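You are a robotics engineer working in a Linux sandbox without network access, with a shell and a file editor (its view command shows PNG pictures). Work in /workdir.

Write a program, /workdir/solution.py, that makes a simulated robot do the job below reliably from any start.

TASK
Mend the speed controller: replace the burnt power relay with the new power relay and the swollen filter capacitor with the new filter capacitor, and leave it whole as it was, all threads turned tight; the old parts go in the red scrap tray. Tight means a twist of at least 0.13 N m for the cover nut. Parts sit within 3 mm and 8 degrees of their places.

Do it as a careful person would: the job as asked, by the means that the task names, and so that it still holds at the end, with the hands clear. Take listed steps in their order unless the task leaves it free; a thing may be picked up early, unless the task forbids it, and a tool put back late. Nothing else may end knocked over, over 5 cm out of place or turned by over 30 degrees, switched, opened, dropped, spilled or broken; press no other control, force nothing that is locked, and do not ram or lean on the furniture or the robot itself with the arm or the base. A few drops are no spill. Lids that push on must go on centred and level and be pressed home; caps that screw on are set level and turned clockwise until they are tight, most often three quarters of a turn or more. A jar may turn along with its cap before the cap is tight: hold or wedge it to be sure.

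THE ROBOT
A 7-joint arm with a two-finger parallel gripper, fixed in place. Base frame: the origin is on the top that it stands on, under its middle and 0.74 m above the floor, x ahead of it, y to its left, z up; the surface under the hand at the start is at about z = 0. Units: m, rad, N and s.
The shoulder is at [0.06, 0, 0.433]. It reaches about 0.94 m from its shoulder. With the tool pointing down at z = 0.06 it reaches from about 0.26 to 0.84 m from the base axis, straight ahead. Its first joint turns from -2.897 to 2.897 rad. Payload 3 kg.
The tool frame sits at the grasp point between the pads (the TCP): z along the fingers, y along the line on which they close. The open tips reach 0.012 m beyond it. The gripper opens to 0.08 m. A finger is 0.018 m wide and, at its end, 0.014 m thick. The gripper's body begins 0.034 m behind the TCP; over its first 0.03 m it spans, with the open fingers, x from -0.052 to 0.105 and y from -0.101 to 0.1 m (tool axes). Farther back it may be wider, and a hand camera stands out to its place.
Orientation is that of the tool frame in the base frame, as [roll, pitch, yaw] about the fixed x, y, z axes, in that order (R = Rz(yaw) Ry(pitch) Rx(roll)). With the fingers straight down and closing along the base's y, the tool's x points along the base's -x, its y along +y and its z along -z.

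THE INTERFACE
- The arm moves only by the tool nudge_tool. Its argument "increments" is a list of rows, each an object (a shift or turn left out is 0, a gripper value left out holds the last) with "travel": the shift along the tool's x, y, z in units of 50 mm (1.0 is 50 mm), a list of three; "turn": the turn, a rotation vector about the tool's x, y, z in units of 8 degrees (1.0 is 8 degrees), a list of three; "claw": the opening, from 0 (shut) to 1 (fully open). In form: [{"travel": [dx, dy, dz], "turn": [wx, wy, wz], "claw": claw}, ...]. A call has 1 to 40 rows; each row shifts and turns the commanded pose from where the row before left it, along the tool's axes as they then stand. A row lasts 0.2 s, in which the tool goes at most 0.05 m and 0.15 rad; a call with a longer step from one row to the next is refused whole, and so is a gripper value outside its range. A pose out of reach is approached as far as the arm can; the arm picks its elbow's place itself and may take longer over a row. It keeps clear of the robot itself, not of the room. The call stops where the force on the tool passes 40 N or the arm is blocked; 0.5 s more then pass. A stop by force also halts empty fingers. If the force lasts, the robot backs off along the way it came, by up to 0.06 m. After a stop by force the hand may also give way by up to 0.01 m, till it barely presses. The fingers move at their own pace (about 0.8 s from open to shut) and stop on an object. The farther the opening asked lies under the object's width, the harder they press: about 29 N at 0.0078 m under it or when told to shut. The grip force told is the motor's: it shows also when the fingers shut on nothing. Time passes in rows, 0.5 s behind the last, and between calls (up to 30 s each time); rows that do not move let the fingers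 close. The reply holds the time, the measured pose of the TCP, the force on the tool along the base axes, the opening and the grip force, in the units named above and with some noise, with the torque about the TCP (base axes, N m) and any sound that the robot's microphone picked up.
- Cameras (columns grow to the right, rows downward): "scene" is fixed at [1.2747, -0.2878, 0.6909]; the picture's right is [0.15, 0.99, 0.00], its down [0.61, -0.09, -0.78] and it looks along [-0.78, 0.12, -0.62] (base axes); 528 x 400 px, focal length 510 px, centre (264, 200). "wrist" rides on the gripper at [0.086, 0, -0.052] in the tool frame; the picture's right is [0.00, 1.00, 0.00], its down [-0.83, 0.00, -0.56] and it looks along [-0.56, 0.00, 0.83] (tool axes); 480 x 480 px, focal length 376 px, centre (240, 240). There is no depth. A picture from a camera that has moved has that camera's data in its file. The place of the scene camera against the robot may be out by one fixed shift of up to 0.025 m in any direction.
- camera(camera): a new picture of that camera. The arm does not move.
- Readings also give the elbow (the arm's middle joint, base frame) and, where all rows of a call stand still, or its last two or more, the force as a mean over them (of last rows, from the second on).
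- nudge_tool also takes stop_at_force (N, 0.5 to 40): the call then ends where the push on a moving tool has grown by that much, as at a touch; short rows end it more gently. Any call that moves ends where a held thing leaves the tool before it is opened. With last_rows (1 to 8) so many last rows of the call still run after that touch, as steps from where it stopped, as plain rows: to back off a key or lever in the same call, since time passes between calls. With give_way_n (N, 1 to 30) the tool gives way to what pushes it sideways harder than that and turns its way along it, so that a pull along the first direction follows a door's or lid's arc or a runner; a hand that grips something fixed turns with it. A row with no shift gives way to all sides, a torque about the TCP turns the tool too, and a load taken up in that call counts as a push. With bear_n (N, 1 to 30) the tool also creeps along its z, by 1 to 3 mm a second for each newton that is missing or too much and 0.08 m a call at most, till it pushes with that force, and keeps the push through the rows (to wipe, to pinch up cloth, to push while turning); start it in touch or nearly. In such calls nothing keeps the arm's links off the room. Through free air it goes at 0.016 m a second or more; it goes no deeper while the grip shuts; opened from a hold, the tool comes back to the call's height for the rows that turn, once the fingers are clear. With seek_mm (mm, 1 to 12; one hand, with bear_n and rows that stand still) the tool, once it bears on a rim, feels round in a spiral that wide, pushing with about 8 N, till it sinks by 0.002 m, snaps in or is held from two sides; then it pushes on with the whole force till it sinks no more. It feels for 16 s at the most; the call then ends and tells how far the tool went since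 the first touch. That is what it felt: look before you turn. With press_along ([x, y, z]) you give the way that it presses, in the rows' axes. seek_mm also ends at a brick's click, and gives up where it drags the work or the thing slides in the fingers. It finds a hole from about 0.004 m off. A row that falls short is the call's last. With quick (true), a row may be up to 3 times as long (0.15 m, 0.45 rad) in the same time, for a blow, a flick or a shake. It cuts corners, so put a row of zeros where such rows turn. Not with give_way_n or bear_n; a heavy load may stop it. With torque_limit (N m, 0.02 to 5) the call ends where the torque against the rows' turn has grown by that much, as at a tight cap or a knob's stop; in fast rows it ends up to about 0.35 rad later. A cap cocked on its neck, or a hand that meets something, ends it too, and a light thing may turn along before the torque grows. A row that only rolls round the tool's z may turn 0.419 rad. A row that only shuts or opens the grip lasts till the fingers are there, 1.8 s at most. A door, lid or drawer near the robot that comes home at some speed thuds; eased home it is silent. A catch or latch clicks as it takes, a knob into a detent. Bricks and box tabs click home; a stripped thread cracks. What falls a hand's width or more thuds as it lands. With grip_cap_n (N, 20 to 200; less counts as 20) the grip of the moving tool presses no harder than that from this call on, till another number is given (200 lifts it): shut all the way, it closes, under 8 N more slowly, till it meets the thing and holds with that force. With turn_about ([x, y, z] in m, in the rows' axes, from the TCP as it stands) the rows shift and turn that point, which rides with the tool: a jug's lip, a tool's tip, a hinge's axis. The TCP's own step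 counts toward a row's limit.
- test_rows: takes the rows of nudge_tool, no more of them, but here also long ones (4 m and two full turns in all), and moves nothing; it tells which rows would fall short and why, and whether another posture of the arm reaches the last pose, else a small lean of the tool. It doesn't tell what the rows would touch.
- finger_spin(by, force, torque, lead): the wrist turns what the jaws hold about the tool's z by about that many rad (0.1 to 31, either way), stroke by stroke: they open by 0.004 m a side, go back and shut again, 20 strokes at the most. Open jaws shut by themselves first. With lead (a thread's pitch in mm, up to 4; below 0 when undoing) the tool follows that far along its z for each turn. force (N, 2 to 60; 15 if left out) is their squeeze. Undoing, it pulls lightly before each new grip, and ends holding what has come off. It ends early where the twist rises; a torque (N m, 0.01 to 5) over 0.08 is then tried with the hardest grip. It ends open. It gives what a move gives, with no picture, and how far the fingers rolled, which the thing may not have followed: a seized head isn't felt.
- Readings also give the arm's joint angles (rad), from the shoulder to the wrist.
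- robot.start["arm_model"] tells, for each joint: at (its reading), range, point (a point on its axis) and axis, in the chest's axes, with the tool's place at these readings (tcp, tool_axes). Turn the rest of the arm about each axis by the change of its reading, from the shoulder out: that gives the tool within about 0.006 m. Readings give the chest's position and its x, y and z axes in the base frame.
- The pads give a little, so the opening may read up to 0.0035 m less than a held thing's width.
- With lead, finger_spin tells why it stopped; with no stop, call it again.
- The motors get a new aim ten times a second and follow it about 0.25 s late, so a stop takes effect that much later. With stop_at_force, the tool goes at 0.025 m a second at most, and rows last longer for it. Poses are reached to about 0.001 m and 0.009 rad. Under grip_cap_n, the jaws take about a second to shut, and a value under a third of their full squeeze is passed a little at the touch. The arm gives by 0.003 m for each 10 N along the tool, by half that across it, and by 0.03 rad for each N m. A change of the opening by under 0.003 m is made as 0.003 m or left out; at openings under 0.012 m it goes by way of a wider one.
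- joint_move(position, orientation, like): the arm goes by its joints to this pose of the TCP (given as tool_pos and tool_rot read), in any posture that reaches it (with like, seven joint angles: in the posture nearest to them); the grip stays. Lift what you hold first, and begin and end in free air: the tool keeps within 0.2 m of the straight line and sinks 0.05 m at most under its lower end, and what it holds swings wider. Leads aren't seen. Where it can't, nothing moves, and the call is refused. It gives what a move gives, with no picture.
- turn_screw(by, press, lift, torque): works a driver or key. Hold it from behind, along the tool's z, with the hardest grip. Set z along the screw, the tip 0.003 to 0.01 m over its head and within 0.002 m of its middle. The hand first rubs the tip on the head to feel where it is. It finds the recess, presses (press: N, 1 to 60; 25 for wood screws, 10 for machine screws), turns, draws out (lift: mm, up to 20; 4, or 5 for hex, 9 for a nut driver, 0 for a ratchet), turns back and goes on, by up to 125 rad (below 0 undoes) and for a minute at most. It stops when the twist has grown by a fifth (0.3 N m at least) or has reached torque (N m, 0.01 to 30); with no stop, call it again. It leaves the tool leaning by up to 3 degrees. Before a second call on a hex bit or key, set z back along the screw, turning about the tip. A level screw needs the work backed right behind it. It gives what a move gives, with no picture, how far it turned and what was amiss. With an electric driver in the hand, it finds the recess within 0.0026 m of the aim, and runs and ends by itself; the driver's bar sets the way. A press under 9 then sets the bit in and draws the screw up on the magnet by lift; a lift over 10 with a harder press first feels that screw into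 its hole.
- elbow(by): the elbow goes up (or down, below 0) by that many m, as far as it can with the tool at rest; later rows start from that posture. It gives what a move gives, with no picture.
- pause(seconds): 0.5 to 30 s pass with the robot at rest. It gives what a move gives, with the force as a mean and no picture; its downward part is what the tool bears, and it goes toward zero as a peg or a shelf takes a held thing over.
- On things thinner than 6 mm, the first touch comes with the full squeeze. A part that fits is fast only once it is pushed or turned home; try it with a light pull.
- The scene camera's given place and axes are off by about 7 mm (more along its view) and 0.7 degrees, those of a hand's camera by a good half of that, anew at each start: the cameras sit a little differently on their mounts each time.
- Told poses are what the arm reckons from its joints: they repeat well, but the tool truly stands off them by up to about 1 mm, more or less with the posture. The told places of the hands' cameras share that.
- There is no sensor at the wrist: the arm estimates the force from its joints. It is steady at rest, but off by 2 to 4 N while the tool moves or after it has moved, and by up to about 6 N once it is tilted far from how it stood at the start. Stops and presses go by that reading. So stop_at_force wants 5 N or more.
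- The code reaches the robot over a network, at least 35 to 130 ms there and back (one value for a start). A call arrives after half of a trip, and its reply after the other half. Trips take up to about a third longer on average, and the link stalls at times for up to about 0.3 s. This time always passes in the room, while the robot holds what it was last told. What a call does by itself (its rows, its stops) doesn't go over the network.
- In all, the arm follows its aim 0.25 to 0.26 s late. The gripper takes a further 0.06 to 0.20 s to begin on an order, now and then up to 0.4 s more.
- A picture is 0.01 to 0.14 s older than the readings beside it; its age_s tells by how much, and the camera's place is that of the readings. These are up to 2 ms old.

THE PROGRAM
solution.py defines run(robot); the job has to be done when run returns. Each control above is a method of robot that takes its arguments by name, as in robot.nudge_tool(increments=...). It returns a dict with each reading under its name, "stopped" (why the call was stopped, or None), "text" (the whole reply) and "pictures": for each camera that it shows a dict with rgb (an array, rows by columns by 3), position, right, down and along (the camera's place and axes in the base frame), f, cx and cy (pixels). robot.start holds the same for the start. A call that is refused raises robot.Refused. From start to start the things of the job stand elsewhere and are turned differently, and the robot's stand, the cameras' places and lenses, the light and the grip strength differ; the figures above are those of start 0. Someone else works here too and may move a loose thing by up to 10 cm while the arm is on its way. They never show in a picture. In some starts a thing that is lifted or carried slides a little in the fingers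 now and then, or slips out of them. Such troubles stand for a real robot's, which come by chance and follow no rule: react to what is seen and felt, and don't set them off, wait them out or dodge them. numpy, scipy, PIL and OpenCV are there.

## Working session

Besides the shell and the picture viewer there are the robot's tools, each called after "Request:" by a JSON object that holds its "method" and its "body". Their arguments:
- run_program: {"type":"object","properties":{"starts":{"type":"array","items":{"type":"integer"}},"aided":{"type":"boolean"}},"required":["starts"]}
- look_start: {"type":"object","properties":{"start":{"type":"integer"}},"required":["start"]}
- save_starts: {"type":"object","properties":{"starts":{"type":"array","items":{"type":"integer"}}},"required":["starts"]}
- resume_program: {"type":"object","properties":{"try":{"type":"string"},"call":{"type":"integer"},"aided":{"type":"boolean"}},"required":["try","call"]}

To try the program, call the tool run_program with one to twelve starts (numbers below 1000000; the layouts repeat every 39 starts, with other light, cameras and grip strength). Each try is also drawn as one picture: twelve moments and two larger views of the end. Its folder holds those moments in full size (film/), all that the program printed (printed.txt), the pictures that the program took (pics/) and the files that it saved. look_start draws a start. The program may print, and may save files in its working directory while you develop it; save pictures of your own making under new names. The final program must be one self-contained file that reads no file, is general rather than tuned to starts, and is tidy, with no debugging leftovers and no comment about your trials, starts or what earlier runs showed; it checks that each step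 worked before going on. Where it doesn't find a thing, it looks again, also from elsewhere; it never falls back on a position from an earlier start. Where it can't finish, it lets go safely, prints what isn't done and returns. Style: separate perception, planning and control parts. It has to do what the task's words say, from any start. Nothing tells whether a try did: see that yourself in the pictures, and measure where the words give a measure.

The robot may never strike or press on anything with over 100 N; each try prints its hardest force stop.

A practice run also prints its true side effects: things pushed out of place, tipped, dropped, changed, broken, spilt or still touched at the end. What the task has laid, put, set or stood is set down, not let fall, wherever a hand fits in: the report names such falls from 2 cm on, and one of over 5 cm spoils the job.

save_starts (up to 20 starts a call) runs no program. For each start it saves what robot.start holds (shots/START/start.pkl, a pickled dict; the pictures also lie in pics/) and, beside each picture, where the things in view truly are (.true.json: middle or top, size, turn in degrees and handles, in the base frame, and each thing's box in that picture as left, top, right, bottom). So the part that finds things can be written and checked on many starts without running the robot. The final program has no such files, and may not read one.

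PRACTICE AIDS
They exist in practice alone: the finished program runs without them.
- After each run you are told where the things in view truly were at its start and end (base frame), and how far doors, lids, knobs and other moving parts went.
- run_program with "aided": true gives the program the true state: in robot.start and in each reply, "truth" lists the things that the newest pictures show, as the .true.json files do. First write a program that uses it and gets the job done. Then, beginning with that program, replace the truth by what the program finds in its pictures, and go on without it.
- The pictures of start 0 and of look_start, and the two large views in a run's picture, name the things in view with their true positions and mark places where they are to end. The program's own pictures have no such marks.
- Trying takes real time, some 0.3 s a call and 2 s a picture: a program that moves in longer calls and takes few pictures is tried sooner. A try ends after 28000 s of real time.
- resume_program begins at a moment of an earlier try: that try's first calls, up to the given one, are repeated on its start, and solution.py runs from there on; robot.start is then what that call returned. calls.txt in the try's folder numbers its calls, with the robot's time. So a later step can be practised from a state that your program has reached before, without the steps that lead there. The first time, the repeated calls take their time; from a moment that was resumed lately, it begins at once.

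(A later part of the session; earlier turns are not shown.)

```bash
cd /workdir && cat src/40_arm.py src/42_scout.py; sed -n 1,135p src/44_skills.py
```

```text
# ------------------------------------------------------------------------------------------------
# Control
# ------------------------------------------------------------------------------------------------

class Arm:
    """Sends the moves, and keeps the latest readings and the commanded pose (the aim)."""

    FULL_OPENING = 0.08
    GIVE = 0.03  # rad for each N m

    def __init__(self, robot):
        self.robot = robot
        self.sounds = ""
        self.note(robot.start)
        self.aim = self.pose

    def note(self, reply):
        self.pose = frame(reply["tool_pos"], Rotation.from_euler("xyz", reply["tool_rot"]).as_matrix())
        self.posture = np.array(reply["joint angles"])
        self.opening = reply["opening"]
        self.sounds += str(reply.get("heard", ""))
        self.stopped = reply["stopped"]

    def call(self, control, **arguments):
        try:
            self.note(getattr(self.robot, control)(**arguments))
        except self.robot.Refused as refusal:
            raise Setback(f"a move was refused ({refusal})")

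    def follow(self, path, claw=None, rest=0, **options):
        """Set the jaws, run through the poses and rest for some rows; tell whether nothing stopped the hand."""
        poses = [self.aim, *path]
        steps = [inverse(start) @ end for start, end in zip(poses, poses[1:])]
        rows = [{"travel": (step[:3, 3] / 0.05).round(7).tolist(),
                 "turn": (turn_vector(step[:3, :3]) / (8 * DEG)).round(7).tolist()} for step in steps] + [{}] * rest
        if claw is not None:
            rows.insert(0, {"claw": min(1.0, claw / self.FULL_OPENING)})
        for first in range(0, len(rows), 40):
            self.call("nudge_tool", increments=rows[first:first + 40], **options)
            if self.stopped:
                way = unit(poses[-1][:3, 3] - poses[0][:3, 3] + 1e-12)
                on_line = shifted(poses[-1], way * (way @ (self.pose[:3, 3] - poses[-1][:3, 3])))
                self.aim = on_line if "line" in self.stopped else self.pose
                return False
        self.aim = poses[-1]
        return True

    @staticmethod
    def line(start, goal, speed):
        """The poses, one for each row, on the straight way to a goal."""
        distance, angle = gap(start, goal)
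        count = 1 + int(max(distance / (0.2 * speed), angle / 0.12))
        whole = np.r_[goal[:3, 3] - start[:3, 3], turn_vector(goal[:3, :3] @ start[:3, :3].T)]
        return [nudged(start, share * whole) for share in np.linspace(0, 1, count + 1)[1:]]

    def glide(self, goal, speed=0.1, **options):
        return self.follow(self.line(self.aim, goal, speed), **options)

    def trust_readings(self, share):
        """In free air, put part of what the hand is off its aim down to the reckoning of the aim."""
        off = np.r_[self.pose[:3, 3] - self.aim[:3, 3], turn_vector(self.pose[:3, :3] @ self.aim[:3, :3].T)]
        self.aim = nudged(self.aim, share * off)

    def swing(self, path, posture):
        """Go to the path's end by the joints, or along it by rows if that is refused; tell whether it got there."""
        goal = path[-1]
        try:
            self.call("joint_move", position=goal[:3, 3].tolist(), like=posture.tolist(),
                      orientation=Rotation.from_matrix(goal[:3, :3]).as_euler("xyz").tolist())
            self.aim = goal
        except Setback:
            self.follow([pose for start, end in zip([self.aim] + path, path) for pose in self.line(start, end, 0.15)])
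        distance, angle = gap(self.pose, goal)
        if self.stopped or distance > 0.01 or angle > 0.1:
            self.aim = self.pose
            return False
        return True

    def claw(self, opening, **options):
        self.follow([], claw=opening, **options)

    def rest(self, rows=1):
        self.follow([], rest=rows)

    def picture(self, camera):
        return self.robot.camera(camera=camera)["pictures"][camera]


class Hand:
    """Moves the hand among the things, and knows whether it still holds its load."""

    def __init__(self, arm, planner, world):
        self.arm, self.planner, self.world = arm, planner, world
        self.grasp = None

    def check_load(self):
        load = self.world.held()
        if load and self.arm.opening < self.grasp.width - 0.007:
            load.pose, load.has_fallen = self.arm.pose @ load.in_hand, True
            load.lose()
            raise Setback(f"the {load.name} slipped out of the fingers")

    def check_move(self, arrived):
        if not arrived and self.world.held():
            self.arm.rest(2)
        self.check_load()
        if not arrived:
            raise Setback("the hand did not get through")

    def travel(self, goal):
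        """Go round or over all that is in the way."""
        for pose, posture in self.planner.route(self.arm.posture, goal, self.arm.opening):
            path = self.planner.kinematics.forward(self.planner.sweep(self.arm.posture, posture))[0]
            self.check_move(self.arm.swing([*path[2:-2:2], pose], posture))

    def move(self, goal, speed=0.1, **options):
        """Go straight through free air."""
        self.check_move(self.arm.glide(goal, speed, **options))

    def rise(self, height=HOVER, speed=0.06):
        self.move(shifted(self.arm.aim, height * Z), speed)

    def steady(self, goal):
        """Come to rest in free air, as exactly at the goal as the joints' friction allows."""
        self.move(goal, 0.05, rest=2)
        for _ in range(3):
            if np.linalg.norm((self.arm.pose - goal)[:2, 3]) < 0.0004:
                break
            self.arm.trust_readings(0.5)
            self.move(goal, rest=2)

    def lower(self, goal, beyond=0.0, force=6):
        """Feel the way down to the goal, and up to so far beyond it; give the height that is left."""
        for target, speed in ((shifted(goal, 0.006 * Z), 0.025), (shifted(goal, -beyond * Z), 0.008)):
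            stops = []
            while self.arm.aim[2, 3] > target[2, 3] and not self.arm.glide(target, speed, stop_at_force=force):
                self.check_load()
                stops.append(self.arm.pose[2, 3] - goal[2, 3])
                if stops[-1] < 0.0015 or (len(stops) > 1 and stops[-2] - stops[-1] < 0.001):
                    return stops[-1]
        self.check_load()
        return self.arm.pose[2, 3] - goal[2, 3]

    def grip(self, thing, grasp):
        """Shut the jaws on a thing; standing askew, they may turn it straight or hold it by its edges."""
        self.arm.claw(0.0, rest=1)
        held = self.arm.opening + 0.001
        if not grasp.width - 0.003 < held < grasp.span + 0.002:
            raise Setback(f"the jaws missed the {thing.name}")
        turned = grasp.askew * (held < (grasp.width + grasp.span) / 2)
        self.hold(thing, grasp, inverse(self.arm.pose) @ nudged(thing.pose, np.r_[0, 0, 0, turned * Z]))

    def hold(self, thing, grasp, in_hand):
        self.grasp, thing.fitted = grasp, False
        thing.in_hand = grasp.in_hand = in_hand

    def release(self):
        load = self.world.held()
        load.pose, load.in_hand, load.has_fallen = self.arm.pose @ load.in_hand, None, False
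        self.arm.claw(self.arm.opening + 0.001 + RELEASE_PLAY, rest=1)


class Scout:
    """Takes the cameras to where they see what is needed, and keeps the world up to date."""

    SWEEP = (0.28, 0.04, -0.15)

    def __init__(self, hand, start):
        self.hand, self.arm, self.planner, self.world = hand, hand.arm, hand.planner, hand.world
        self.cast, self.correction = colour_cast([start["pictures"]["wrist"]]), np.eye(4)
        self.told_mount = inverse(self.arm.pose) @ View(start["pictures"]["wrist"], self.cast).told

    @property
    def mount(self):
        return self.told_mount @ self.correction

    def snap(self):
        """A picture of the hand camera, blind where the fingers and their load show."""
        self.arm.rest()
        self.hand.check_load()
        view = View(self.arm.picture("wrist"), self.cast, self.correction)
        for finger in np.split(finger_points(self.arm.opening), 2):
            view.shade(view.blind, carry(self.arm.pose, finger))
        load, cover = self.world.held(), self.world.cover
        if load:
            view.shade(view.blind, Block(self.arm.pose @ load.in_hand, -load.kind.half, load.kind.half).edge_points())
        if cover.pose is not None:
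            view.shade(view.on_cover, Block(cover.pose, -COVER.half - 0.004, COVER.half + 0.004).edge_points())
        return view

    def look_from(self, poses):
        views = []
        for pose in poses:
            self.hand.travel(pose)
            views.append(self.snap())
        return views

    def look_at(self, target, distance, tilts, **wishes):
        """A list with a view of the target, or an empty one if the camera gets to no place for it."""
        pose = self.planner.viewpoint(target, distance, self.arm.posture, self.mount, tilts, **wishes)
        if pose is not None and self.arm.opening < 0.07 and not self.world.held():
            self.arm.claw(self.arm.FULL_OPENING)
        return self.look_from([] if pose is None else [pose])

    def overview(self, y=-0.03, distance=0.4, tilts=(17, 26, 34), **wishes):
        sweep = sorted(self.SWEEP, reverse=carry(inverse(self.world.bench), self.arm.pose[:3, 3])[0] > 0.06)
        return [view for x in sweep
                for view in self.look_at(carry(self.world.bench, (x, y, 0.01)), distance, tilts, **wishes)]

    def sight_controller(self):
        """The bench frame, roughly: from the scene camera, or else from the hand camera's look round."""
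        picture = self.arm.picture("scene")
        yield from find_controller([View(picture, colour_cast([picture]))])
        for bearing in (0, -0.6, 0.6, -1.1, 1.1):
            self.world.bench = None
            target = carry(level((0, 0, 0), bearing), (0.66, 0, 0.05))
            yield from find_controller(self.look_at(target, 0.5, (0, 17, 34)))

    def find_bench(self):
        """Find the closed controller, calibrate the hand camera on it and map the bench."""
        world = self.world
        self.correction = np.eye(4)
        self.hand.rise(max(0.0, 0.36 - self.arm.pose[2, 3]), 0.15)
        for rough in self.sight_controller():
            world.assume_closed(rough)
            overview = self.overview()
            cast = colour_cast([{"rgb": view.rgb * self.cast} for view in overview])
            for view in overview:
                view.rgb *= np.float32(self.cast / cast)
            self.cast = cast
            benches = [bench for view in overview[1::-1] for bench in find_controller([view])]
            if benches:
                break
        else:
            raise Setback("the controller is nowhere to be seen")
        world.assume_closed(benches[0])
        world.leaflet = map_table(overview, world.bench)[2]
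        views = self.look_from(self.planner.views_from_above(0.17) + self.planner.views_from_above(0.21, 0.06)[-1:])
        correction, bench, matched = calibrate(views, world.bench)
        if matched < 0.7:
            raise Setback("the controller does not look as it should")
        self.correction = correction
        for view in overview:
            view.pose = view.told @ correction
        world.assume_closed(bench)
        world.chart, world.bare_table, world.leaflet = map_table(overview, bench)
        self.take_stock(overview)

    def follow_tray(self, views):
        """If the tray has been moved, look for it and take along what lay in it."""
        world, tray = self.world, self.world.tray
        if tray.pose is None or world.may_be_covered(tray) or not has_gone(tray, views, world):
            return
        moved = look_for(tray, views, world)
        for thing in world.loose():
            if moved is not None and thing is not tray and world.in_tray(thing.pose):
                ways = [moved @ level((0, 0, 0), yaw) @ inverse(tray.pose) for yaw in (0, np.pi)]
                thing.pose = max(ways, key=np.trace) @ thing.pose
        tray.pose = moved

    def update(self, things, views):
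        """Strike off those of the things that have left their places, and search for all that are lost."""
        for thing in things:
            if thing.pose is not None and not self.world.may_be_covered(thing) and has_gone(thing, views, self.world):
                thing.lose()
        for thing in things:
            if thing.pose is None:
                thing.find(look_for(thing, views, self.world))

    def take_stock(self, views):
        """Bring the loose things up to date, first those that may hide or hold others."""
        loose = self.world.loose()
        self.update([thing for thing in loose if thing.kind is COVER], views)
        self.follow_tray(views)
        self.update([thing for thing in loose if thing.kind is not COVER], views)

    def survey(self):
        """Look over the bench, and again from other sides as long as something is missing."""
        self.world.felt = []
        ahead, left = self.world.bench[:3, 0], self.world.bench[:3, 1]
        sides = [dict(), dict(y=0.03, distance=0.3, tilts=(0, 17), along=left),
                 dict(y=-0.12, distance=0.3, tilts=(0, 17), along=-ahead), dict(tilts=(-10, 0), along=ahead)]
        for side in sides:
            self.take_stock(self.overview(**side))
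            if all(thing.pose is not None for thing in self.world.loose()):
                return

    def require(self, thing):
        if thing.pose is None:
            self.survey()
        if thing.pose is None:
            raise Setback(f"the {thing.name} is nowhere to be seen")

    def inspect(self, thing):
        """Measure a loose thing from close by, from above and from both ends; give the views."""
        self.require(thing)
        distance = 0.3 if thing.kind in (COVER, TRAY) else 0.19
        views = self.look_at(thing.place, distance, (17, 34))
        for sign in (1, -1):
            thing.find(look_for(thing, views, self.world, thing.place))
            axis = thing.pose[:3, 2] if abs(thing.pose[2, 2]) < 0.7 else self.world.bench[:3, 0]
            ways = [unit(thing.place - view.eye) for view in views]
            axis = axis * np.sign(axis @ thing.place if sign > 0 or not ways else -axis @ ways[-1])
            views += self.look_at(thing.place, distance, (-15, 0), unlike=ways, along=axis)
        seen = look_for(thing, views, self.world, thing.place)
        thing.find(seen)
        if seen is None or has_gone(thing, views[-1:], self.world):
            thing.lose()
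            raise Setback(f"the {thing.name} is not where it was")
        if thing.kind is NUT and self.world.on_stud(thing):
            thing.fitted = True
            raise Setback(f"the {thing.name} sits on a stud and may have caught on its thread")
        return views

    def recheck(self, thing):
        """From where the hand hovers, make sure of a thing's place and correct it, if its colour can show."""
        study = Study([self.snap()], thing.kind, thing.place, self.world.obstacles(but=[thing]))
        if not study.likeness(thing.pose)[1]:
            return
        pose = study.fit(thing.pose, ON_THE_LEVEL)
        distance, angle = gap(pose, thing.pose)
        alike = study.matched(pose) > 0.45 or (thing.kind is not COVER and study.likeness(pose)[0] > 0.7)
        if not alike or distance > 0.008 or angle > 0.25:
            if not thing.fitted:
                thing.lose()
            raise Setback(f"the {thing.name} is not where it was")
        thing.pose = pose

    def measure_load(self):
        """Measure how the held thing lies in the fingers; tell how well the picture matches."""
        load = self.world.held()
        view = self.snap()
        view.pose, view.blind = self.mount, 0 * view.blind
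        if load.kind is COVER:
            for finger in np.split(finger_points(self.arm.opening), 2):
                view.shade(view.blind, finger)
        in_hand, matched = measure_in_jaws(view, load.kind, load.in_hand, -self.arm.pose[2, :3])
        self.hand.hold(load, self.hand.grasp, in_hand)
        return matched

    def measure_fixture(self, kind, pose, hovers, but=()):
        """The pose of something upright on the controller, as seen from poses close to those of the work."""
        blocks = [block for block in self.world.obstacles(but) if block.top > pose[2, 3] + 0.001]
        study = Study(self.look_from(hovers), kind, pose[:3, 3], blocks)
        found = study.fit(pose, UPRIGHT, (0.005, 0.003, 0.0015, 0.0008))
        return found if study.matched(found) > 0.45 else None


class Mechanic:
    """The skills of the repair. Each checks its own outcome and raises a Setback if it has failed."""

    MOST_TURNING, THREAD_TURNING = 60.0, 39.0
    NUT_OPENING = 0.033
    TIGHT_TWIST = 0.16

    def __init__(self, hand, scout):
        self.hand, self.scout = hand, scout
        self.arm, self.planner, self.world = hand.arm, hand.planner, hand.world

    # Taking and putting down

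    def pick(self, thing, grasp):
        """Take a thing from above, square to its top, and lift it clear."""
        self.planner.failed_grips.append(grasp.tool(thing.pose))
        above = HOVER * thing.pose[:3, :3] @ thing.kind.up(thing.pose)
        self.hand.travel(shifted(grasp.tool(thing.pose), above))
        self.arm.claw(grasp.opening)
        self.scout.recheck(thing)
        self.hand.move(shifted(grasp.tool(thing.pose), above))
        if self.hand.lower(grasp.tool(thing.pose)) > 0.003:
            raise Setback(f"something is in the way to the {thing.name}")
        height = STUD_TOP - 0.012 if thing.kind is COVER and not self.planner.lies_clear(thing) else 0.035
        self.hand.grip(thing, grasp)
        self.planner.failed_grips.pop()
        self.hand.rise(height, 0.03)
        self.scout.measure_load()

    def goal_for_load(self, goals_for, height):
        grasp = self.hand.grasp
        return self.planner.goal_from(self.arm.posture, self.world.held(), grasp, goals_for(grasp), height)

    def hangs_well(self, seat):
        """Measure the load once more; tell whether it can still be brought to its seat."""
        return (self.scout.measure_load() > 0.45
                and np.isfinite(self.planner.least_cost(self.world.held(), self.hand.grasp, [(seat, 0)])))

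    def put_down(self, goals_for):
        """Set the held thing down at the best of its goals."""
        world, load, grasp = self.world, self.world.held(), self.hand.grasp
        goal = self.goal_for_load(goals_for, 0.035)
        self.hand.travel(shifted(grasp.tool(goal), 0.035 * Z))
        if world.in_tray(goal) and has_gone(world.tray, [self.scout.snap()], world):
            self.scout.survey()
            raise Setback("the scrap tray is not where it was")
        self.scout.measure_load()
        floor = goal[2, 3] - load.kind.extent(goal)
        hanging = self.arm.aim @ load.in_hand
        drop = hanging[2, 3] - load.kind.extent(hanging) - floor
        if self.hand.lower(shifted(self.arm.aim, -drop * Z), beyond=0.005) > 0.008:
            world.felt.append(Block(goal, -load.kind.half - 0.015, load.kind.half + 0.015))
            raise Setback(f"something is in the way under the {load.name}")
        self.hand.release()
        load.pose = load.kind.resting(load.pose, floor)
        self.hand.rise(0.045)

    def parking(self, thing):
        """A function that gives, for a grasp, the goals at which a thing may wait."""
        if thing.kind is COVER:
            goals = self.planner.cover_goals(thing)
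            return lambda grasp: goals
        spots = self.planner.spots(thing)
        return lambda grasp: self.planner.goals_on(spots, thing.kind, grasp)

    def transfer(self, thing, grasps, goals_for):
        """Take the thing and set it down at a goal; tell whether there was a way to."""
        grasp = self.planner.choose(thing, grasps, goals_for)
        if grasp:
            self.pick(thing, grasp)
            self.put_down(goals_for)
        return grasp is not None

    def try_to_bring(self, thing, goals_for):
        """Carry the thing, the way up it is, to one of the goals; tell whether there was a way to."""
        kind, pose = thing.kind, thing.pose
        if self.transfer(thing, grasps_on(kind, pose, SMALL_TILTS), goals_for):
            return True
        awkward = grasps_on(kind, pose, ALL_TILTS, awkward=True)
        return not thing.fitted and kind is not COVER and self.transfer(thing, awkward, goals_for)

    def bring(self, thing, goals_for):
        if not self.try_to_bring(thing, goals_for):
            raise Setback(f"the hand finds no way to move the {thing.name}")

    def lay_better(self, thing, goals_for, tilts):
        """Give a thing that is not upright a quarter turn, or else move it to where the next grasp is easier."""
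        kind, flat = thing.kind, thing.kind.resting(thing.pose, 0.0)
        if thing.upright:
            following = self.planner.serving(thing, grasps_on(kind, flat, tilts), goals_for)
        elif self.transfer(thing, grasps_on(kind, thing.pose, QUARTER_TURN_TILTS, True), self.parking(thing)):
            return
        else:
            following = grasps_on(kind, flat, (-33, 50), quarter_turn=True)
        goals = self.planner.staging_goals(thing, following)
        self.bring(thing, lambda grasp: goals)

    def take_upright(self, thing, goals_for, tilts=SMALL_TILTS):
        """Take a loose thing so that it can be brought upright to a goal, standing it up first if need be."""
        for _ in range(6):
            self.scout.survey()
            views = self.scout.inspect(thing)
            if thing.upright:
                old = self.world.old_one.get(thing)
                if old and is_worn(thing, views):
                    thing.pose, old.pose = old.pose, thing.pose
                    raise Setback(f"what was taken for the {thing.name} is the {old.name}")
                if thing.kind is RELAY and lettering_side(thing, views) < 0:
                    thing.pose = thing.pose @ level((0, 0, 0), np.pi)
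                grasp = self.planner.choose(thing, grasps_on(thing.kind, thing.pose, tilts), goals_for)
                if grasp:
                    return self.pick(thing, grasp)
            self.lay_better(thing, goals_for, tilts)
        raise Setback(f"the {thing.name} could not be stood up")

    def let_go(self, anywhere):
        """After a setback: draw the hand back and set down what it holds, if need be right below."""
        self.arm.rest(2)
        self.hand.check_load()
        load = self.world.held()
        if not load:
            self.arm.claw(max(0.03, self.arm.opening + 0.006))
        self.hand.rise(np.clip(0.16 - self.arm.pose[2, 3], 0, 0.075))
        if load:
            self.scout.measure_load()
            try:
                self.put_down(self.parking(load))
            except Setback:
                if not (anywhere and self.world.held()):
                    raise
                self.hand.lower(shifted(self.arm.aim, -self.arm.aim[2, 3] * Z))
                self.hand.release()
                self.hand.rise()

    # The parts that plug in
```

```bash
cd /workdir && cat dev/mont.py; cat dev/lg.sh dev/sb.sh; ls tmp/*.py | head -30; grep -n "" runs/039_start1022/calls.txt | awk '$2>290 && $2<520' | awk '{printf "%s %s %s | ", $1,$2,$4}' | head -c 5000; echo; ls runs/039_start1022/pics/*.png | xargs -n1 basename | sort -n | head -60 | tr '\n' ' '
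```

```text
import sys,cv2,numpy as np
out=sys.argv[1]; cols=int(sys.argv[2]); sc=float(sys.argv[3]); fs=sys.argv[4:]
ims=[]
for f in fs:
    im=cv2.imread(f); im=cv2.resize(im,None,fx=sc,fy=sc,interpolation=cv2.INTER_CUBIC if sc>1 else cv2.INTER_AREA)
    cv2.putText(im,f.split('/')[-1][:12],(3,14),0,0.5,(0,255,255),1); ims.append(im)
h=max(i.shape[0] for i in ims); w=max(i.shape[1] for i in ims)
rows=(len(ims)+cols-1)//cols
M=np.zeros((rows*h,cols*w,3),np.uint8)
for k,i in enumerate(ims): M[k//cols*h:k//cols*h+i.shape[0],k%cols*w:k%cols*w+i.shape[1]]=i
cv2.imwrite(out,M)
#!/bin/bash
# lg.sh run start from to [width]
f=$(printf "/workdir/runs/%03d_start%d/log.txt" $1 $2)
awk -v a=${3:-0} -v b=${4:-99999} '$1>=a && $1<=b' $f | sed 's/stopped in row [0-9]*: the force on the tool changed by as much as was aske*d*/touch/; s/nudge_tool //; s/  */ /g; s/\[ /[/g' | grep -v "${SKIP:-^$}" | cut -c1-${5:-150}
#!/bin/bash
# sb.sh run: setbacks of all starts of a run
for d in $(ls -d /workdir/runs/$(printf %03d $1)_start* | sort -V); do echo "== ${d##*_}"; grep -E 'PRINT|Traceback|INJECT' $d/log.txt | sed 's/  */ /g; s/PRINT //' | awk '{k=$0; sub(/^ ?[0-9]+ [0-9.]+ /,"",k); if(k==p){n++}else{if(p!="")print c" "substr(p,1,110)(n>1?" x"n:""); p=k;n=1;c=$1}} END{print c" "substr(p,1,60)(n>1?" x"n:"")}' | grep -v 'is mended' | sed 's/ slipped out of the fingers/ SLIP/; s/ is not where it was/ GONE/'; done
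tmp/a.py
tmp/b.py
tmp/c.py
tmp/d.py
tmp/e.py
tmp/f.py
tmp/final_candidate_1.py
tmp/tail.py
140:140 294.0 nudge_tool | 141:141 298.1 nudge_tool | 142:142 298.9 nudge_tool | 143:143 302.7 nudge_tool | 144:144 303.7 nudge_tool | 145:145 304.4 nudge_tool | 146:146 308.2 nudge_tool | 147:147 309.0 nudge_tool | 148:148 312.8 nudge_tool | 149:149 313.7 nudge_tool | 150:150 314.5 nudge_tool | 151:151 318.3 nudge_tool | 152:152 319.0 nudge_tool | 153:153 323.0 nudge_tool | 154:154 324.0 nudge_tool | 155:155 324.8 nudge_tool | 156:156 328.5 nudge_tool | 157:157 329.3 nudge_tool | 158:158 333.5 nudge_tool | 159:159 334.4 nudge_tool | 160:160 335.2 nudge_tool | 161:161 339.6 nudge_tool | 162:162 340.4 nudge_tool | 163:163 344.1 nudge_tool | 164:164 345.1 nudge_tool | 165:165 345.9 nudge_tool | 166:166 350.1 nudge_tool | 167:167 350.9 nudge_tool | 168:168 354.8 nudge_tool | 169:169 355.8 nudge_tool | 170:170 356.6 nudge_tool | 171:171 360.8 nudge_tool | 172:172 361.5 nudge_tool | 173:173 365.5 nudge_tool | 174:174 366.5 nudge_tool | 175:175 367.3 nudge_tool | 176:176 371.9 nudge_tool | 177:177 372.6 nudge_tool | 178:178 376.4 nudge_tool | 179:179 377.4 nudge_tool | 180:180 378.1 nudge_tool | 181:181 381.9 nudge_tool | 182:182 382.7 nudge_tool | 183:183 386.5 nudge_tool | 184:184 387.4 nudge_tool | 185:185 388.2 nudge_tool | 186:186 393.0 nudge_tool | 187:187 393.8 nudge_tool | 188:188 397.8 nudge_tool | 189:189 398.7 nudge_tool | 190:190 399.5 nudge_tool | 191:191 403.4 nudge_tool | 192:192 404.2 nudge_tool | 193:193 408.2 nudge_tool | 194:194 409.1 nudge_tool | 195:195 410.5 nudge_tool | 196:196 411.7 nudge_tool | 197:197 412.4 nudge_tool | 198:198 412.5 camera | 199:199 418.4 joint_move | 200:200 419.2 joint_move | 201:201 420.0 nudge_tool | 202:202 420.1 camera | 203:203 421.9 nudge_tool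 | 204:204 423.9 nudge_tool | 205:205 425.1 nudge_tool | 206:206 426.4 nudge_tool | 207:207 427.9 nudge_tool | 208:208 430.6 joint_move | 209:209 431.4 nudge_tool | 210:210 431.5 camera | 211:211 433.2 joint_move | 212:212 433.9 nudge_tool | 213:213 434.0 camera | 214:214 436.1 joint_move | 215:215 436.9 nudge_tool | 216:216 436.9 camera | 217:217 441.5 joint_move | 218:218 442.5 nudge_tool | 219:219 443.3 nudge_tool | 220:220 443.3 camera | 221:221 444.4 nudge_tool | 222:222 447.1 nudge_tool | 223:223 448.5 nudge_tool | 224:224 449.7 nudge_tool | 225:225 452.6 nudge_tool | 226:226 453.4 nudge_tool | 227:227 453.5 camera | 228:228 460.4 joint_move | 229:229 462.6 joint_move | 230:230 463.6 nudge_tool | 231:231 464.6 nudge_tool | 232:232 465.8 nudge_tool | 233:233 466.5 nudge_tool | 234:234 468.0 nudge_tool | 235:235 469.9 joint_move | 236:236 470.7 nudge_tool | 237:237 470.8 camera | 238:238 472.3 joint_move | 239:239 473.1 nudge_tool | 240:240 473.2 camera | 241:241 475.2 joint_move | 242:242 476.0 nudge_tool | 243:243 476.1 camera | 244:244 478.7 joint_move | 245:245 479.5 nudge_tool | 246:246 479.6 camera | 247:247 484.5 joint_move | 248:248 485.3 nudge_tool | 249:249 485.4 camera | 250:250 492.0 joint_move | 251:251 492.8 nudge_tool | 252:252 492.8 camera | 253:253 497.9 joint_move | 254:254 498.9 nudge_tool | 255:255 499.6 nudge_tool | 256:256 499.7 camera | 257:257 500.5 nudge_tool | 258:258 503.3 nudge_tool | 259:259 504.7 nudge_tool | 260:260 506.1 nudge_tool | 261:261 509.0 nudge_tool | 262:262 509.8 nudge_tool | 263:263 509.9 camera | 264:264 512.7 joint_move | 265:265 513.5 nudge_tool | 266:266 513.6 camera | 267:267 515.4 nudge_tool | 268:268 517.2 nudge_tool | 269:269 518.3 nudge_tool | 270:270 519.7 nudge_tool | 
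000_scene.png 000_wrist.png 002_scene.png 005_wrist.png 009_wrist.png 013_wrist.png 017_wrist.png 020_wrist.png 024_wrist.png 027_wrist.png 031_wrist.png 036_wrist.png 040_wrist.png 103_wrist.png 108_wrist.png 118_wrist.png 122_wrist.png 236_wrist.png 240_wrist.png 249_wrist.png 252_wrist.png 255_wrist.png 259_wrist.png 267_wrist.png 277_wrist.png 281_wrist.png 284_wrist.png 287_wrist.png 290_wrist.png 293_wrist.png 298_wrist.png 305_wrist.png 308_wrist.png 316_wrist.png 320_wrist.png 323_wrist.png 326_wrist.png 329_wrist.png 332_wrist.png 335_wrist.png 338_wrist.png 342_wrist.png 345_wrist.png 348_wrist.png 352_wrist.png 359_wrist.png 365_wrist.png 367_wrist.png 375_wrist.png 378_wrist.png 381_wrist.png 384_wrist.png 387_wrist.png 390_wrist.png 394_wrist.png 397_wrist.png 400_wrist.png 403_wrist.png 406_wrist.png 409_wrist.png 
```

```bash
cd /workdir && cat dev/plansim.py; cat dev/reach.py; cat dev/slides.py; cat dev/trace.py
```

```text
import sys,json,time,glob,pickle; sys.path.insert(0,'/workdir/dev')
from sol import *
def setup(s,rng):
    st=pickle.load(open(f'/workdir/shots/{s}/start.pkl','rb')); T={}
    for f in glob.glob(f'/workdir/shots/{s}/**/*.true.json',recursive=True):
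        j=json.load(open(f)); j=j['things'] if isinstance(j,dict) else j
        for t in j: T.setdefault(t['name'],t)
    w=World(); c=T['vented cover']; b=level((*c['centre'][:2],0),c['yaw']*DEG)
    if b[:2,0]@b[:2,3]>0: b=b@level((0,0,0),np.pi)
    w.assume_closed(b); w.chart=bench_chart(b,0.003); x,y=w.chart.x,w.chart.y
    w.bare_table=np.float32((abs(x)<0.48)&(y>-0.21)&(y<0.15)&~((abs(x)<0.305)&(y>-0.135)&(y<0.12)))
    w.leaflet=b@frame((0,0.14,0),turn(-LEAFLET_LEAN*X))
    t=T.get('scrap tray'); w.tray.pose=level(t['centre'],t['yaw']*DEG) if t else b@frame((0.19,0.02,0.019))
    for th,n in ((w.new_relay,'new power relay'),(w.new_capacitor,'new filter capacitor')):
        t=T.get(n) or dict(centre=carry(b,(0.15 if th is w.new_relay else 0.22,-0.085,0.02)),tilt=90)
        R=turn((rng.integers(2)*np.pi+t.get('yaw',0)*DEG)*Z)@turn(t['tilt']*DEG*(X if th.kind.is_round or t['centre'][2]<0.02 else Y))
        th.pose=th.kind.resting(frame(t['centre'],R),w.floor_under(np.array(t['centre']),th))
    return w,TaskPlanner(Kinematics(st),w)
import os; FLIP=os.environ.get("FLIP")
def sim(s):
    w,pl=setup(s%39,np.random.default_rng(s)); out=[]; H=[]; B=lambda p:tuple((carry(inverse(w.bench),p[:3,3])[:2]*100).round().astype(int).tolist())
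    class M(Mechanic):
        def __init__(s): s.planner,s.world=pl,w
        def transfer(s,thing,grasps,goals_for):
            g=pl.choose(thing,grasps,goals_for)
            if not g: r=pl.rank(thing,grasps); out.append(f'x{len(r)}/{len(goals_for(r[0])) if r else 0}'); return False
            a=g.tool(thing.pose); out.append(f'a{g.askew/DEG:.0f}') if g.askew else 0; thing.in_hand=g.in_hand; goal=pl.goal_from(pl.kinematics.solve([shifted(a,(0.071 if thing.kind is COVER and thing.fitted else 0.035)*Z)])[0][0],thing,g,goals_for(g),0.075 if thing.kind is COVER and not thing.fitted else 0.06 if len(goals_for(g)) in (1,18) else 0.035); tl=lambda p:int(np.degrees(np.arcsin(p[2,0])))
            out.append(f'{tl(a)}>{tl(g.tool(goal))}{B(goal)}'.replace(' ','')); thing.in_hand=g.in_hand; a0=shifted(a,(0.071 if thing.kind is COVER and thing.fitted else 0.035)*Z); b0=shifted(g.tool(goal),(0.075 if thing.kind is COVER and not thing.fitted else 0.06 if goal[2,3]>0.04 else 0.035)*Z)
            try:
                r=pl.route(pl.kinematics.solve([a0])[0][0],b0,g.width); H.append((thing.name.split()[-1][:3],int(1000*max([p[2,3] for p,_ in r]+[a0[2,3]])),int(1000*max(a0[2,3],b0[2,3]))))
            except Setback as e: H.append((thing.name,999,0))
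            thing.in_hand=None; thing.pose=thing.kind.resting(goal,goal[2,3]-thing.kind.extent(goal)); thing.fitted=False; return True
    m=M(); t0=time.time(); S=[]
    try:
        for n in w.nuts:
            k=pl.strokes(n,n.place); S.append(k); g=Grasp(inverse(k.pose(n.place,k.high))@n.pose,0.022,Z,0); GG=m.parking(n)(g); goal=GG[np.argmin(pl.goal_costs(n,g,GG))][0]; n.pose=goal; n.fitted=False
            out.append(f'N{k.tilt/DEG:.0f}/{k.span:.1f}{B(goal)}'.replace(' ',''))
        out.append('C'); m.bring(w.cover,m.parking(w.cover))
        for old,new,place,L in ((w.old_relay,w.new_relay,RELAY_PLACE,'R'),(w.old_capacitor,w.new_capacitor,CAPACITOR_PLACE,'K')):
            out.append('|'+L); sp=pl.tray_spots(old); m.bring(old,lambda g:pl.goals_on(sp,old.kind,g)); out[-1]=out[-1].split('(')[0]
            pose=w.bench@frame((*place,BOARD_TOP+new.kind.half[2])); G=[(pose@level((0,0,0),y*DEG),0) for y in (range(0,360,20) if new.kind.is_round else [0])]
            for i in range(6):
                if new.upright and m.transfer(new,grasps_on(new.kind,new.pose,SMALL_TILTS),lambda g:G): out[-1]=out[-1].split('(')[0]; new.fitted=True; break
                m.lay_better(new,lambda g:G,SMALL_TILTS)
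            else: raise Setback('never')
        seat=w.bench@frame((0,0,COVER_SEAT)); out.append('|')
        if not m.transfer(w.cover,grasps_on(COVER,w.cover.pose,SMALL_TILTS),lambda g:[(seat,0)]): raise Setback('cover')
        out.pop()
        for n,k in zip(w.nuts,S):
            if FLIP: n.pose=NUT.resting(n.pose@frame(rotation=turn(np.pi*X)),n.place[2]-0.0065)
            w.cover.pose=seat; w.cover.fitted=True; w.old_relay.fitted=False; tip=carry(w.bench,((STUD_X if n is w.nuts[0] else -STUD_X),0,NUT_ON_TIP))
            seats=lambda g:[(level(tip,k.high-np.arctan2(-g.in_hand[1,0],g.in_hand[1,1])),0)]; out.append('|n')
            for i in range(6):
                if n.upright and m.transfer(n,grasps_on(NUT,n.pose,[k.tilt/DEG]),seats): out[-1]=out[-1].split('(')[0]; n.fitted=True; break
                m.lay_better(n,seats,[k.tilt/DEG])
            else: raise Setback('nut')
    except Setback as e: out.append(f'FAIL {e}')
    if os.environ.get('HIGH'): return f'{s} '+' '.join(f'{n}{a}/{b}' for n,a,b in H if a>max(b+25,150))+' '+(out[-1] if 'FAIL' in out[-1] else '')
    return f'{s} '+' '.join(out)+f' {time.time()-t0:.0f}s'
if __name__=='__main__':
    from multiprocessing import Pool
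    with Pool(2) as p:
        for r in p.imap(sim,map(int,sys.argv[1:])): print(r,flush=True)
import sys; sys.path.insert(0,'dev')
from lib import *
import json
for i in range(39):
    s=pickle.load(open(f'shots/{i}/start.pkl','rb')); k=Kin(s)
    t=json.load(open(f'shots/{i}/pics/000_scene.true.json'))['things']
    n=max([np.array(x['centre']) for x in t if x['name']=='cover nut'],key=lambda p:np.hypot(*p[:2]))
    b=np.arctan2(n[1],n[0]); o=''
    for z in (0.0895,0.12,0.17):
        n[2]=z; q,e=k.ik(n,down(b),margin=0.0); o+=f' z{z} e{e*1000:.1f} q4 {q[3]:.2f}'
    d=np.hypot(*(n-k.pt[0])[:2])
    if d>0.76: print(i,k.pt[0].round(3),round(d,3),o, np.round(np.linalg.norm(np.diff(np.vstack([k.pt,k.p0]),axis=0),axis=1),4))
import re,sys,glob,numpy as np
run=int(sys.argv[1])
for d in sorted(glob.glob(f'/workdir/runs/{run:03d}_start*'),key=lambda d:int(d.split('start')[-1])):
    prev=None; out=[]; n=0
    for l in open(d+'/log.txt'):
        m=re.match(r'\s*(\d+)\s+(\S+)\s+(.*)',l)
        if not m: continue
        c,t,r=m.groups()
        if r.startswith('grip'):
            prev=np.array(re.search(r'planned\[(.*?)\]',r).group(1).split(),float); f=re.search(r' f(\S+)',r).group(1); t0=float(t); n+=1
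        if r.startswith('unscrew'): prev=None; t0=float(t); n+=1
        if r.startswith('measure_load'):
            v=np.array(re.search(r'\[(.*?)\]',r).group(1).split(),float); nm=re.search(r' m\S+ ([a-z ]+) \[',r).group(1)
            if prev is None: t0=float(t)
            elif np.linalg.norm(v-prev)>2.8: out.append(f"{c} {nm} slid{(v-prev).round(1)} {float(t)-t0:.0f}s")
            prev=v
        if 'left the tool' in r and r.startswith('!'): out.append(f"{c} OUT {nm} {r.split()[1]} z{re.search(r' z (\S+)',r).group(1)} {float(t)-t0:.0f}s")
        elif 'slipped' in r and not (out and 'OUT' in out[-1]): out.append(f"{c} OUT? {nm} {float(t)-t0:.0f}s")
    print(d.split('_')[-1],f'f{f} n{n}',' | '.join(out))


# ---- development tail ----
import pickle,os,sys,time,traceback,copy,builtins
RESUMES={598:('034_start98',375),556:('034_start100',343)}
STOP_AFTER=None
_L=open('log.txt','w',buffering=1); _S=dict(calls=0,clock=0,truth={},depth=0,snaps=[],rep=None,last=None)
np.set_printoptions(precision=1,suppress=True,linewidth=200)
def log(*a): builtins.print(f"{_S['calls']:4d} {_S['clock']:6.1f} "+'  '*_S['depth']+' '.join(str(x) for x in a),file=_L)
def print(*a):
    if sys.exc_info()[0] not in (None,Setback): log('Traceback',traceback.format_exc()); builtins.print('CRASH',traceback.format_exc()[-200:])
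    log('PRINT',*a); _S['np']=_S.get('np',0)+1
    if 'Not done' in str(a[0]) or 'mended' in str(a[0]): builtins.print(str(a[0])[:60],f"{_S['clock']:.0f}s setbacks {_S['np']-1}")
NAMES={'cover':'vented cover','first nut':'cover nut','second nut':'cover nut','burnt relay':'burnt power relay','swollen capacitor':'swollen filter capacitor','new relay':'new power relay','new capacitor':'new filter capacitor','scrap tray':'scrap tray'}
class Spy:
    def __init__(s,r): s.r=r; s.start=r.start; s.Refused=r.Refused
    def __getattr__(s,n):
        def f(**k):
            try: rep=getattr(s.r,n)(**k)
            except s.r.Refused as e: log('! REFUSED',n,str(e)[:80],k if n=='joint_move' else ''); raise
            _S['calls']+=1; _S['clock']=rep.get('clock',_S['clock'])
            if n=='camera': _S['truth']=rep.get('truth') or []
            else:
                _S['last']=rep
                if rep['stopped'] or rep.get('heard') or 'short' in rep['text']: log('!',n,(rep['stopped'] or '')[:70],rep.get('heard') or '','SHORT '+rep['text'][:200] if 'short' in rep['text'] else '','F',rep['wrist_force'],'z',rep['tool_pos'][2],'o',rep['opening'])
            return rep
        return f
def B(p):
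    w=_S['rep'].world
    if p is None: return 'None'
    if w.bench is None: return str(p[:3,3]*1000)
    l=inverse(w.bench)@p; return f'{l[:3,3]*1000} up{np.degrees(np.arccos(np.clip(l[2,2],-1,1))):.0f} yaw{yaw_of(l)/DEG:.0f}'
def err(th,pose=None):
    pose=pose if pose is not None else (th.pose if th.in_hand is None else _S['rep'].hand.arm.pose@th.in_hand)
    if pose is None: return f'{th.name} LOST'
    c=[t for t in _S['truth'] if t['name']==NAMES[th.name]]
    if not c: return f'{th.name} {B(pose)}'
    p=pose[:3,3]+(0.007*pose[:3,2] if th.kind is COVER else 0); t=min(c,key=lambda t:np.linalg.norm(p-t['centre']))
    return f"{th.name} {B(pose)} err{(p-t['centre'])*1000} t{t['tilt']}"
def wrap(cls,name,after=None):
    f=getattr(cls,name)
    def g(self,*a,**k):
        log(name,*[x.name for x in a if isinstance(x,Thing)]); _S['depth']+=1
        try:
            r=f(self,*a,**k)
            if after: log('=',after(self,r,*a,**k))
            return r
        finally: _S['depth']-=1
    setattr(cls,name,g)
def post(cls,name,after):
    f=getattr(cls,name)
    def g(self,*a,**k):
        r=f(self,*a,**k); t=after(self,r,*a,**k)
        if t: log(name,t)
        return r
    setattr(cls,name,g)
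def _snap(s,v):
    w=s.world; _S['snaps'].append(dict(call=_S['calls'],by=[f.name for f in traceback.extract_stack() if f.name not in ('g','<lambda>')][-7:-1],tool=s.arm.pose,q=s.arm.posture,opening=s.arm.opening,truth=_S['truth'],cast=s.cast,corr=s.correction,blind=np.packbits(v.blind),
        world={t.name:(t.pose,t.in_hand,t.fitted) for t in w.things},bench=w.bench,leaflet=w.leaflet))
post(Scout,'snap',_snap)
post(Study,'matched',lambda s,r,p:_S.update(m=round(r,2)))
for n in ('pick','put_down','lay_better','let_go','plug_in','refit_cover','unscrew','start_nut','tighten','take_upright'): wrap(Mechanic,n)
wrap(Scout,'find_bench',lambda s,r:f"{s.correction[:3,3]*1000} m{_S['m']} cast {s.cast.round(2).tolist()}")
post(Scout,'take_stock',lambda s,r,v:' | '.join(err(t) for t in s.world.loose()))
wrap(Scout,'inspect',lambda s,r,t:err(t))
post(Scout,'recheck',lambda s,r,t:f"{err(t)} m{_S['m']}")
post(Scout,'measure_load',lambda s,r:(lambda t:f"{t.in_hand[:3,3]*1000} pitch{np.degrees(np.arctan2(t.in_hand[0,2],-t.in_hand[2,2])):.1f} m{r:.2f} {err(t)}")(s.world.held()))
post(Scout,'measure_fixture',lambda s,r,k,p,*a:f"{B(r)} moved {None if r is None else (r-p)[:3,3]*1000} m{_S['m']}")
post(Hand,'lower',lambda s,r,g,*a,**k:f"left {r*1000:.1f} off{(s.arm.pose-g)[:2,3]*1000} F{_S['last']['wrist_force']}")
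post(Hand,'grip',lambda s,r,t,g:f"o{s.arm.opening} f{_S['last']['finger_force']} tilt{np.degrees(np.arcsin(s.arm.pose[2,0])):.0f} askew{g.askew/DEG:.0f} planned{g.in_hand[:3,3]*1000}")
post(Hand,'release',lambda s,r:f"{B(s.arm.pose)}")
post(Mechanic,'creep',lambda s,r,*a:' '.join(f'{x*100:.0f}' for x in r))
post(Mechanic,'pull',lambda s,r:f"{r}")
post(Mechanic,'stroke',lambda s,r,k,p,a,b:f"{b:.1f} off{(s.arm.pose-s.arm.aim)[:3,3]*1000} F{_S['last']['wrist_force']} o{s.arm.opening}")
post(TaskPlanner,'strokes',lambda s,r,*a:f"tilt{r.tilt/DEG:.0f} span{r.span:.1f}")
post(Mechanic,'resisting_twist',lambda s,r,*a:f"{r:.3f}")
_iw=is_worn
def is_worn(p,v):
    x=_iw(p,v); log('worn',x); return x
DROP=0.0
_tr=Hand.travel
def travel(s,goal):
    load=s.world.held()
    if 'rng' not in _S: _S['rng']=np.random.default_rng(int(_S['start']['pictures']['wrist']['rgb'].sum())+SEED)
    g=_S['rng']
    if load and g.random()<DROP and _S.get('drops',0)<6:
        _S['drops']=_S.get('drops',0)+1
        r=s.planner.route(s.arm.posture,goal,s.arm.opening); k=g.integers(len(r))
        for pose,q in r[:k]: s.arm.swing([pose],q)
        q=s.arm.posture+(r[k][1]-s.arm.posture)*g.random(); pose=s.planner.kinematics.forward(q[None])[0][0]
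        s.arm.swing([pose],q); log('INJECT',load.name,B(s.arm.pose@load.in_hand))
        s.arm.claw(s.arm.opening+0.007,rest=2); s.arm.claw(0.0,rest=1); s.check_load()
    return _tr(s,goal)
Hand.travel=travel
SEED=1
NUTLOG=False
_st=Mechanic.stroke
def stroke(s,k,p,a,b):
    _st(s,k,p,a,b)
    if NUTLOG and b<0:
        s.arm.picture('scene'); c=[t for t in _S['truth'] if t['name']=='cover nut' and np.linalg.norm(p-t['centre'])<0.02]
        log('  nut',[(t['centre'][2],t['yaw'],t['tilt']) for t in c])
        _S['k']=_S.get('k',0)+1
        if _S['k']==4:
            s.resisting_twist(k,p)
Mechanic.stroke=stroke
_ti=Mechanic.tighten
def tighten(s,*a): _S['k']=0; return _ti(s,*a)
Mechanic.tighten=tighten
_ls=lettering_side
def lettering_side(r,v):
    x=_ls(r,v); log('lettering',round(float(x),4)); return x
_attempt=Repair.attempt
def attempt(self,name,step):
    arm=self.hand.arm; r=arm.robot; arm.robot=None; pickle.dump(self,open(f"state{_S['calls']}.pkl",'wb')) if False else pickle.dump(dict(things={t.name:(t.pose,t.in_hand,t.fitted) for t in self.world.things},w={k:getattr(self.world,k) for k in ('bench','leaflet','bare_table')},cast=self.scout.cast,corr=self.scout.correction,mount=self.scout.told_mount,aim=arm.aim,step=name,start=_S['start']),open(f"state{_S['calls']}.pkl",'wb')); arm.robot=r
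    log('STEP',name); _S['depth']=1
    try: ok=_attempt(self,name,step)
    finally: _S['depth']=0; pickle.dump(_S['snaps'],open('snaps.pkl','wb'))
    if name==STOP_AFTER: raise SystemExit
    return ok
Repair.attempt=attempt
def run(robot):
    spy=Spy(robot); st=None; RESUME=None
    if robot.start['clock']>5: RESUME=RESUMES[min(RESUMES,key=lambda c:abs(c-robot.start['clock']))]
    if RESUME:
        import glob
        st=pickle.load(open(f'/workdir/runs/{RESUME[0]}/state{RESUME[1]}.pkl','rb')); _S['calls']=RESUME[1]; spy.start=st['start']
    _S['start']=spy.start
    rep=_S['rep']=Repair(spy)
    if st:
        for t in rep.world.things: t.pose,t.in_hand,t.fitted=st['things'][t.name]
        for k,v in st['w'].items(): setattr(rep.world,k,v)
        rep.world.chart=bench_chart(rep.world.bench,0.003); rep.scout.cast,rep.scout.correction=st['cast'],st['corr']; rep.hand.arm.aim=st['aim']; rep.hand.arm.rest()
        steps=rep.steps(); steps=steps[[n for n,_ in steps].index(st['step']):]; rep.steps=lambda:steps
    try:
        left=rep.carry_out()
        print("Not done: " + "; ".join(left) if left else "The controller is mended.")
    except SystemExit: pass
    except Exception: log(traceback.format_exc()); builtins.print('CRASH',traceback.format_exc()[-300:])
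```

```bash
cd /workdir && P=runs/039_start1022/pics; python3 dev/mont.py tmp/m1.png 4 0.8 $P/{249,252,255,259,267,277,281,284,287,290,293,298}_wrist.png; cat $P/267_wrist.json $P/277_wrist.json; cat runs/039_start1022/printed.txt | head -3
```

```text
{"position": [0.4697, 0.7277, 0.2132], "right": [0.7058, -0.7084, -0.0008], "down": [-0.5867, -0.5852, 0.5597], "along": [-0.3969, -0.3946, -0.8287], "f": 375.6, "cx": 240.0, "cy": 240.0, "age_s": 0.068}{"position": [0.2043, 0.4954, 0.4032], "right": [0.34, -0.9404, -0.0019], "down": [-0.9307, -0.3367, 0.1431], "along": [-0.1352, -0.0469, -0.9897], "f": 375.6, "cx": 240.0, "cy": 240.0, "age_s": 0.077}take off the cover: the cover slipped out of the fingers
fit the new relay: the jaws missed the new relay
fit the new capacitor: the new capacitor is nowhere to be seen
```

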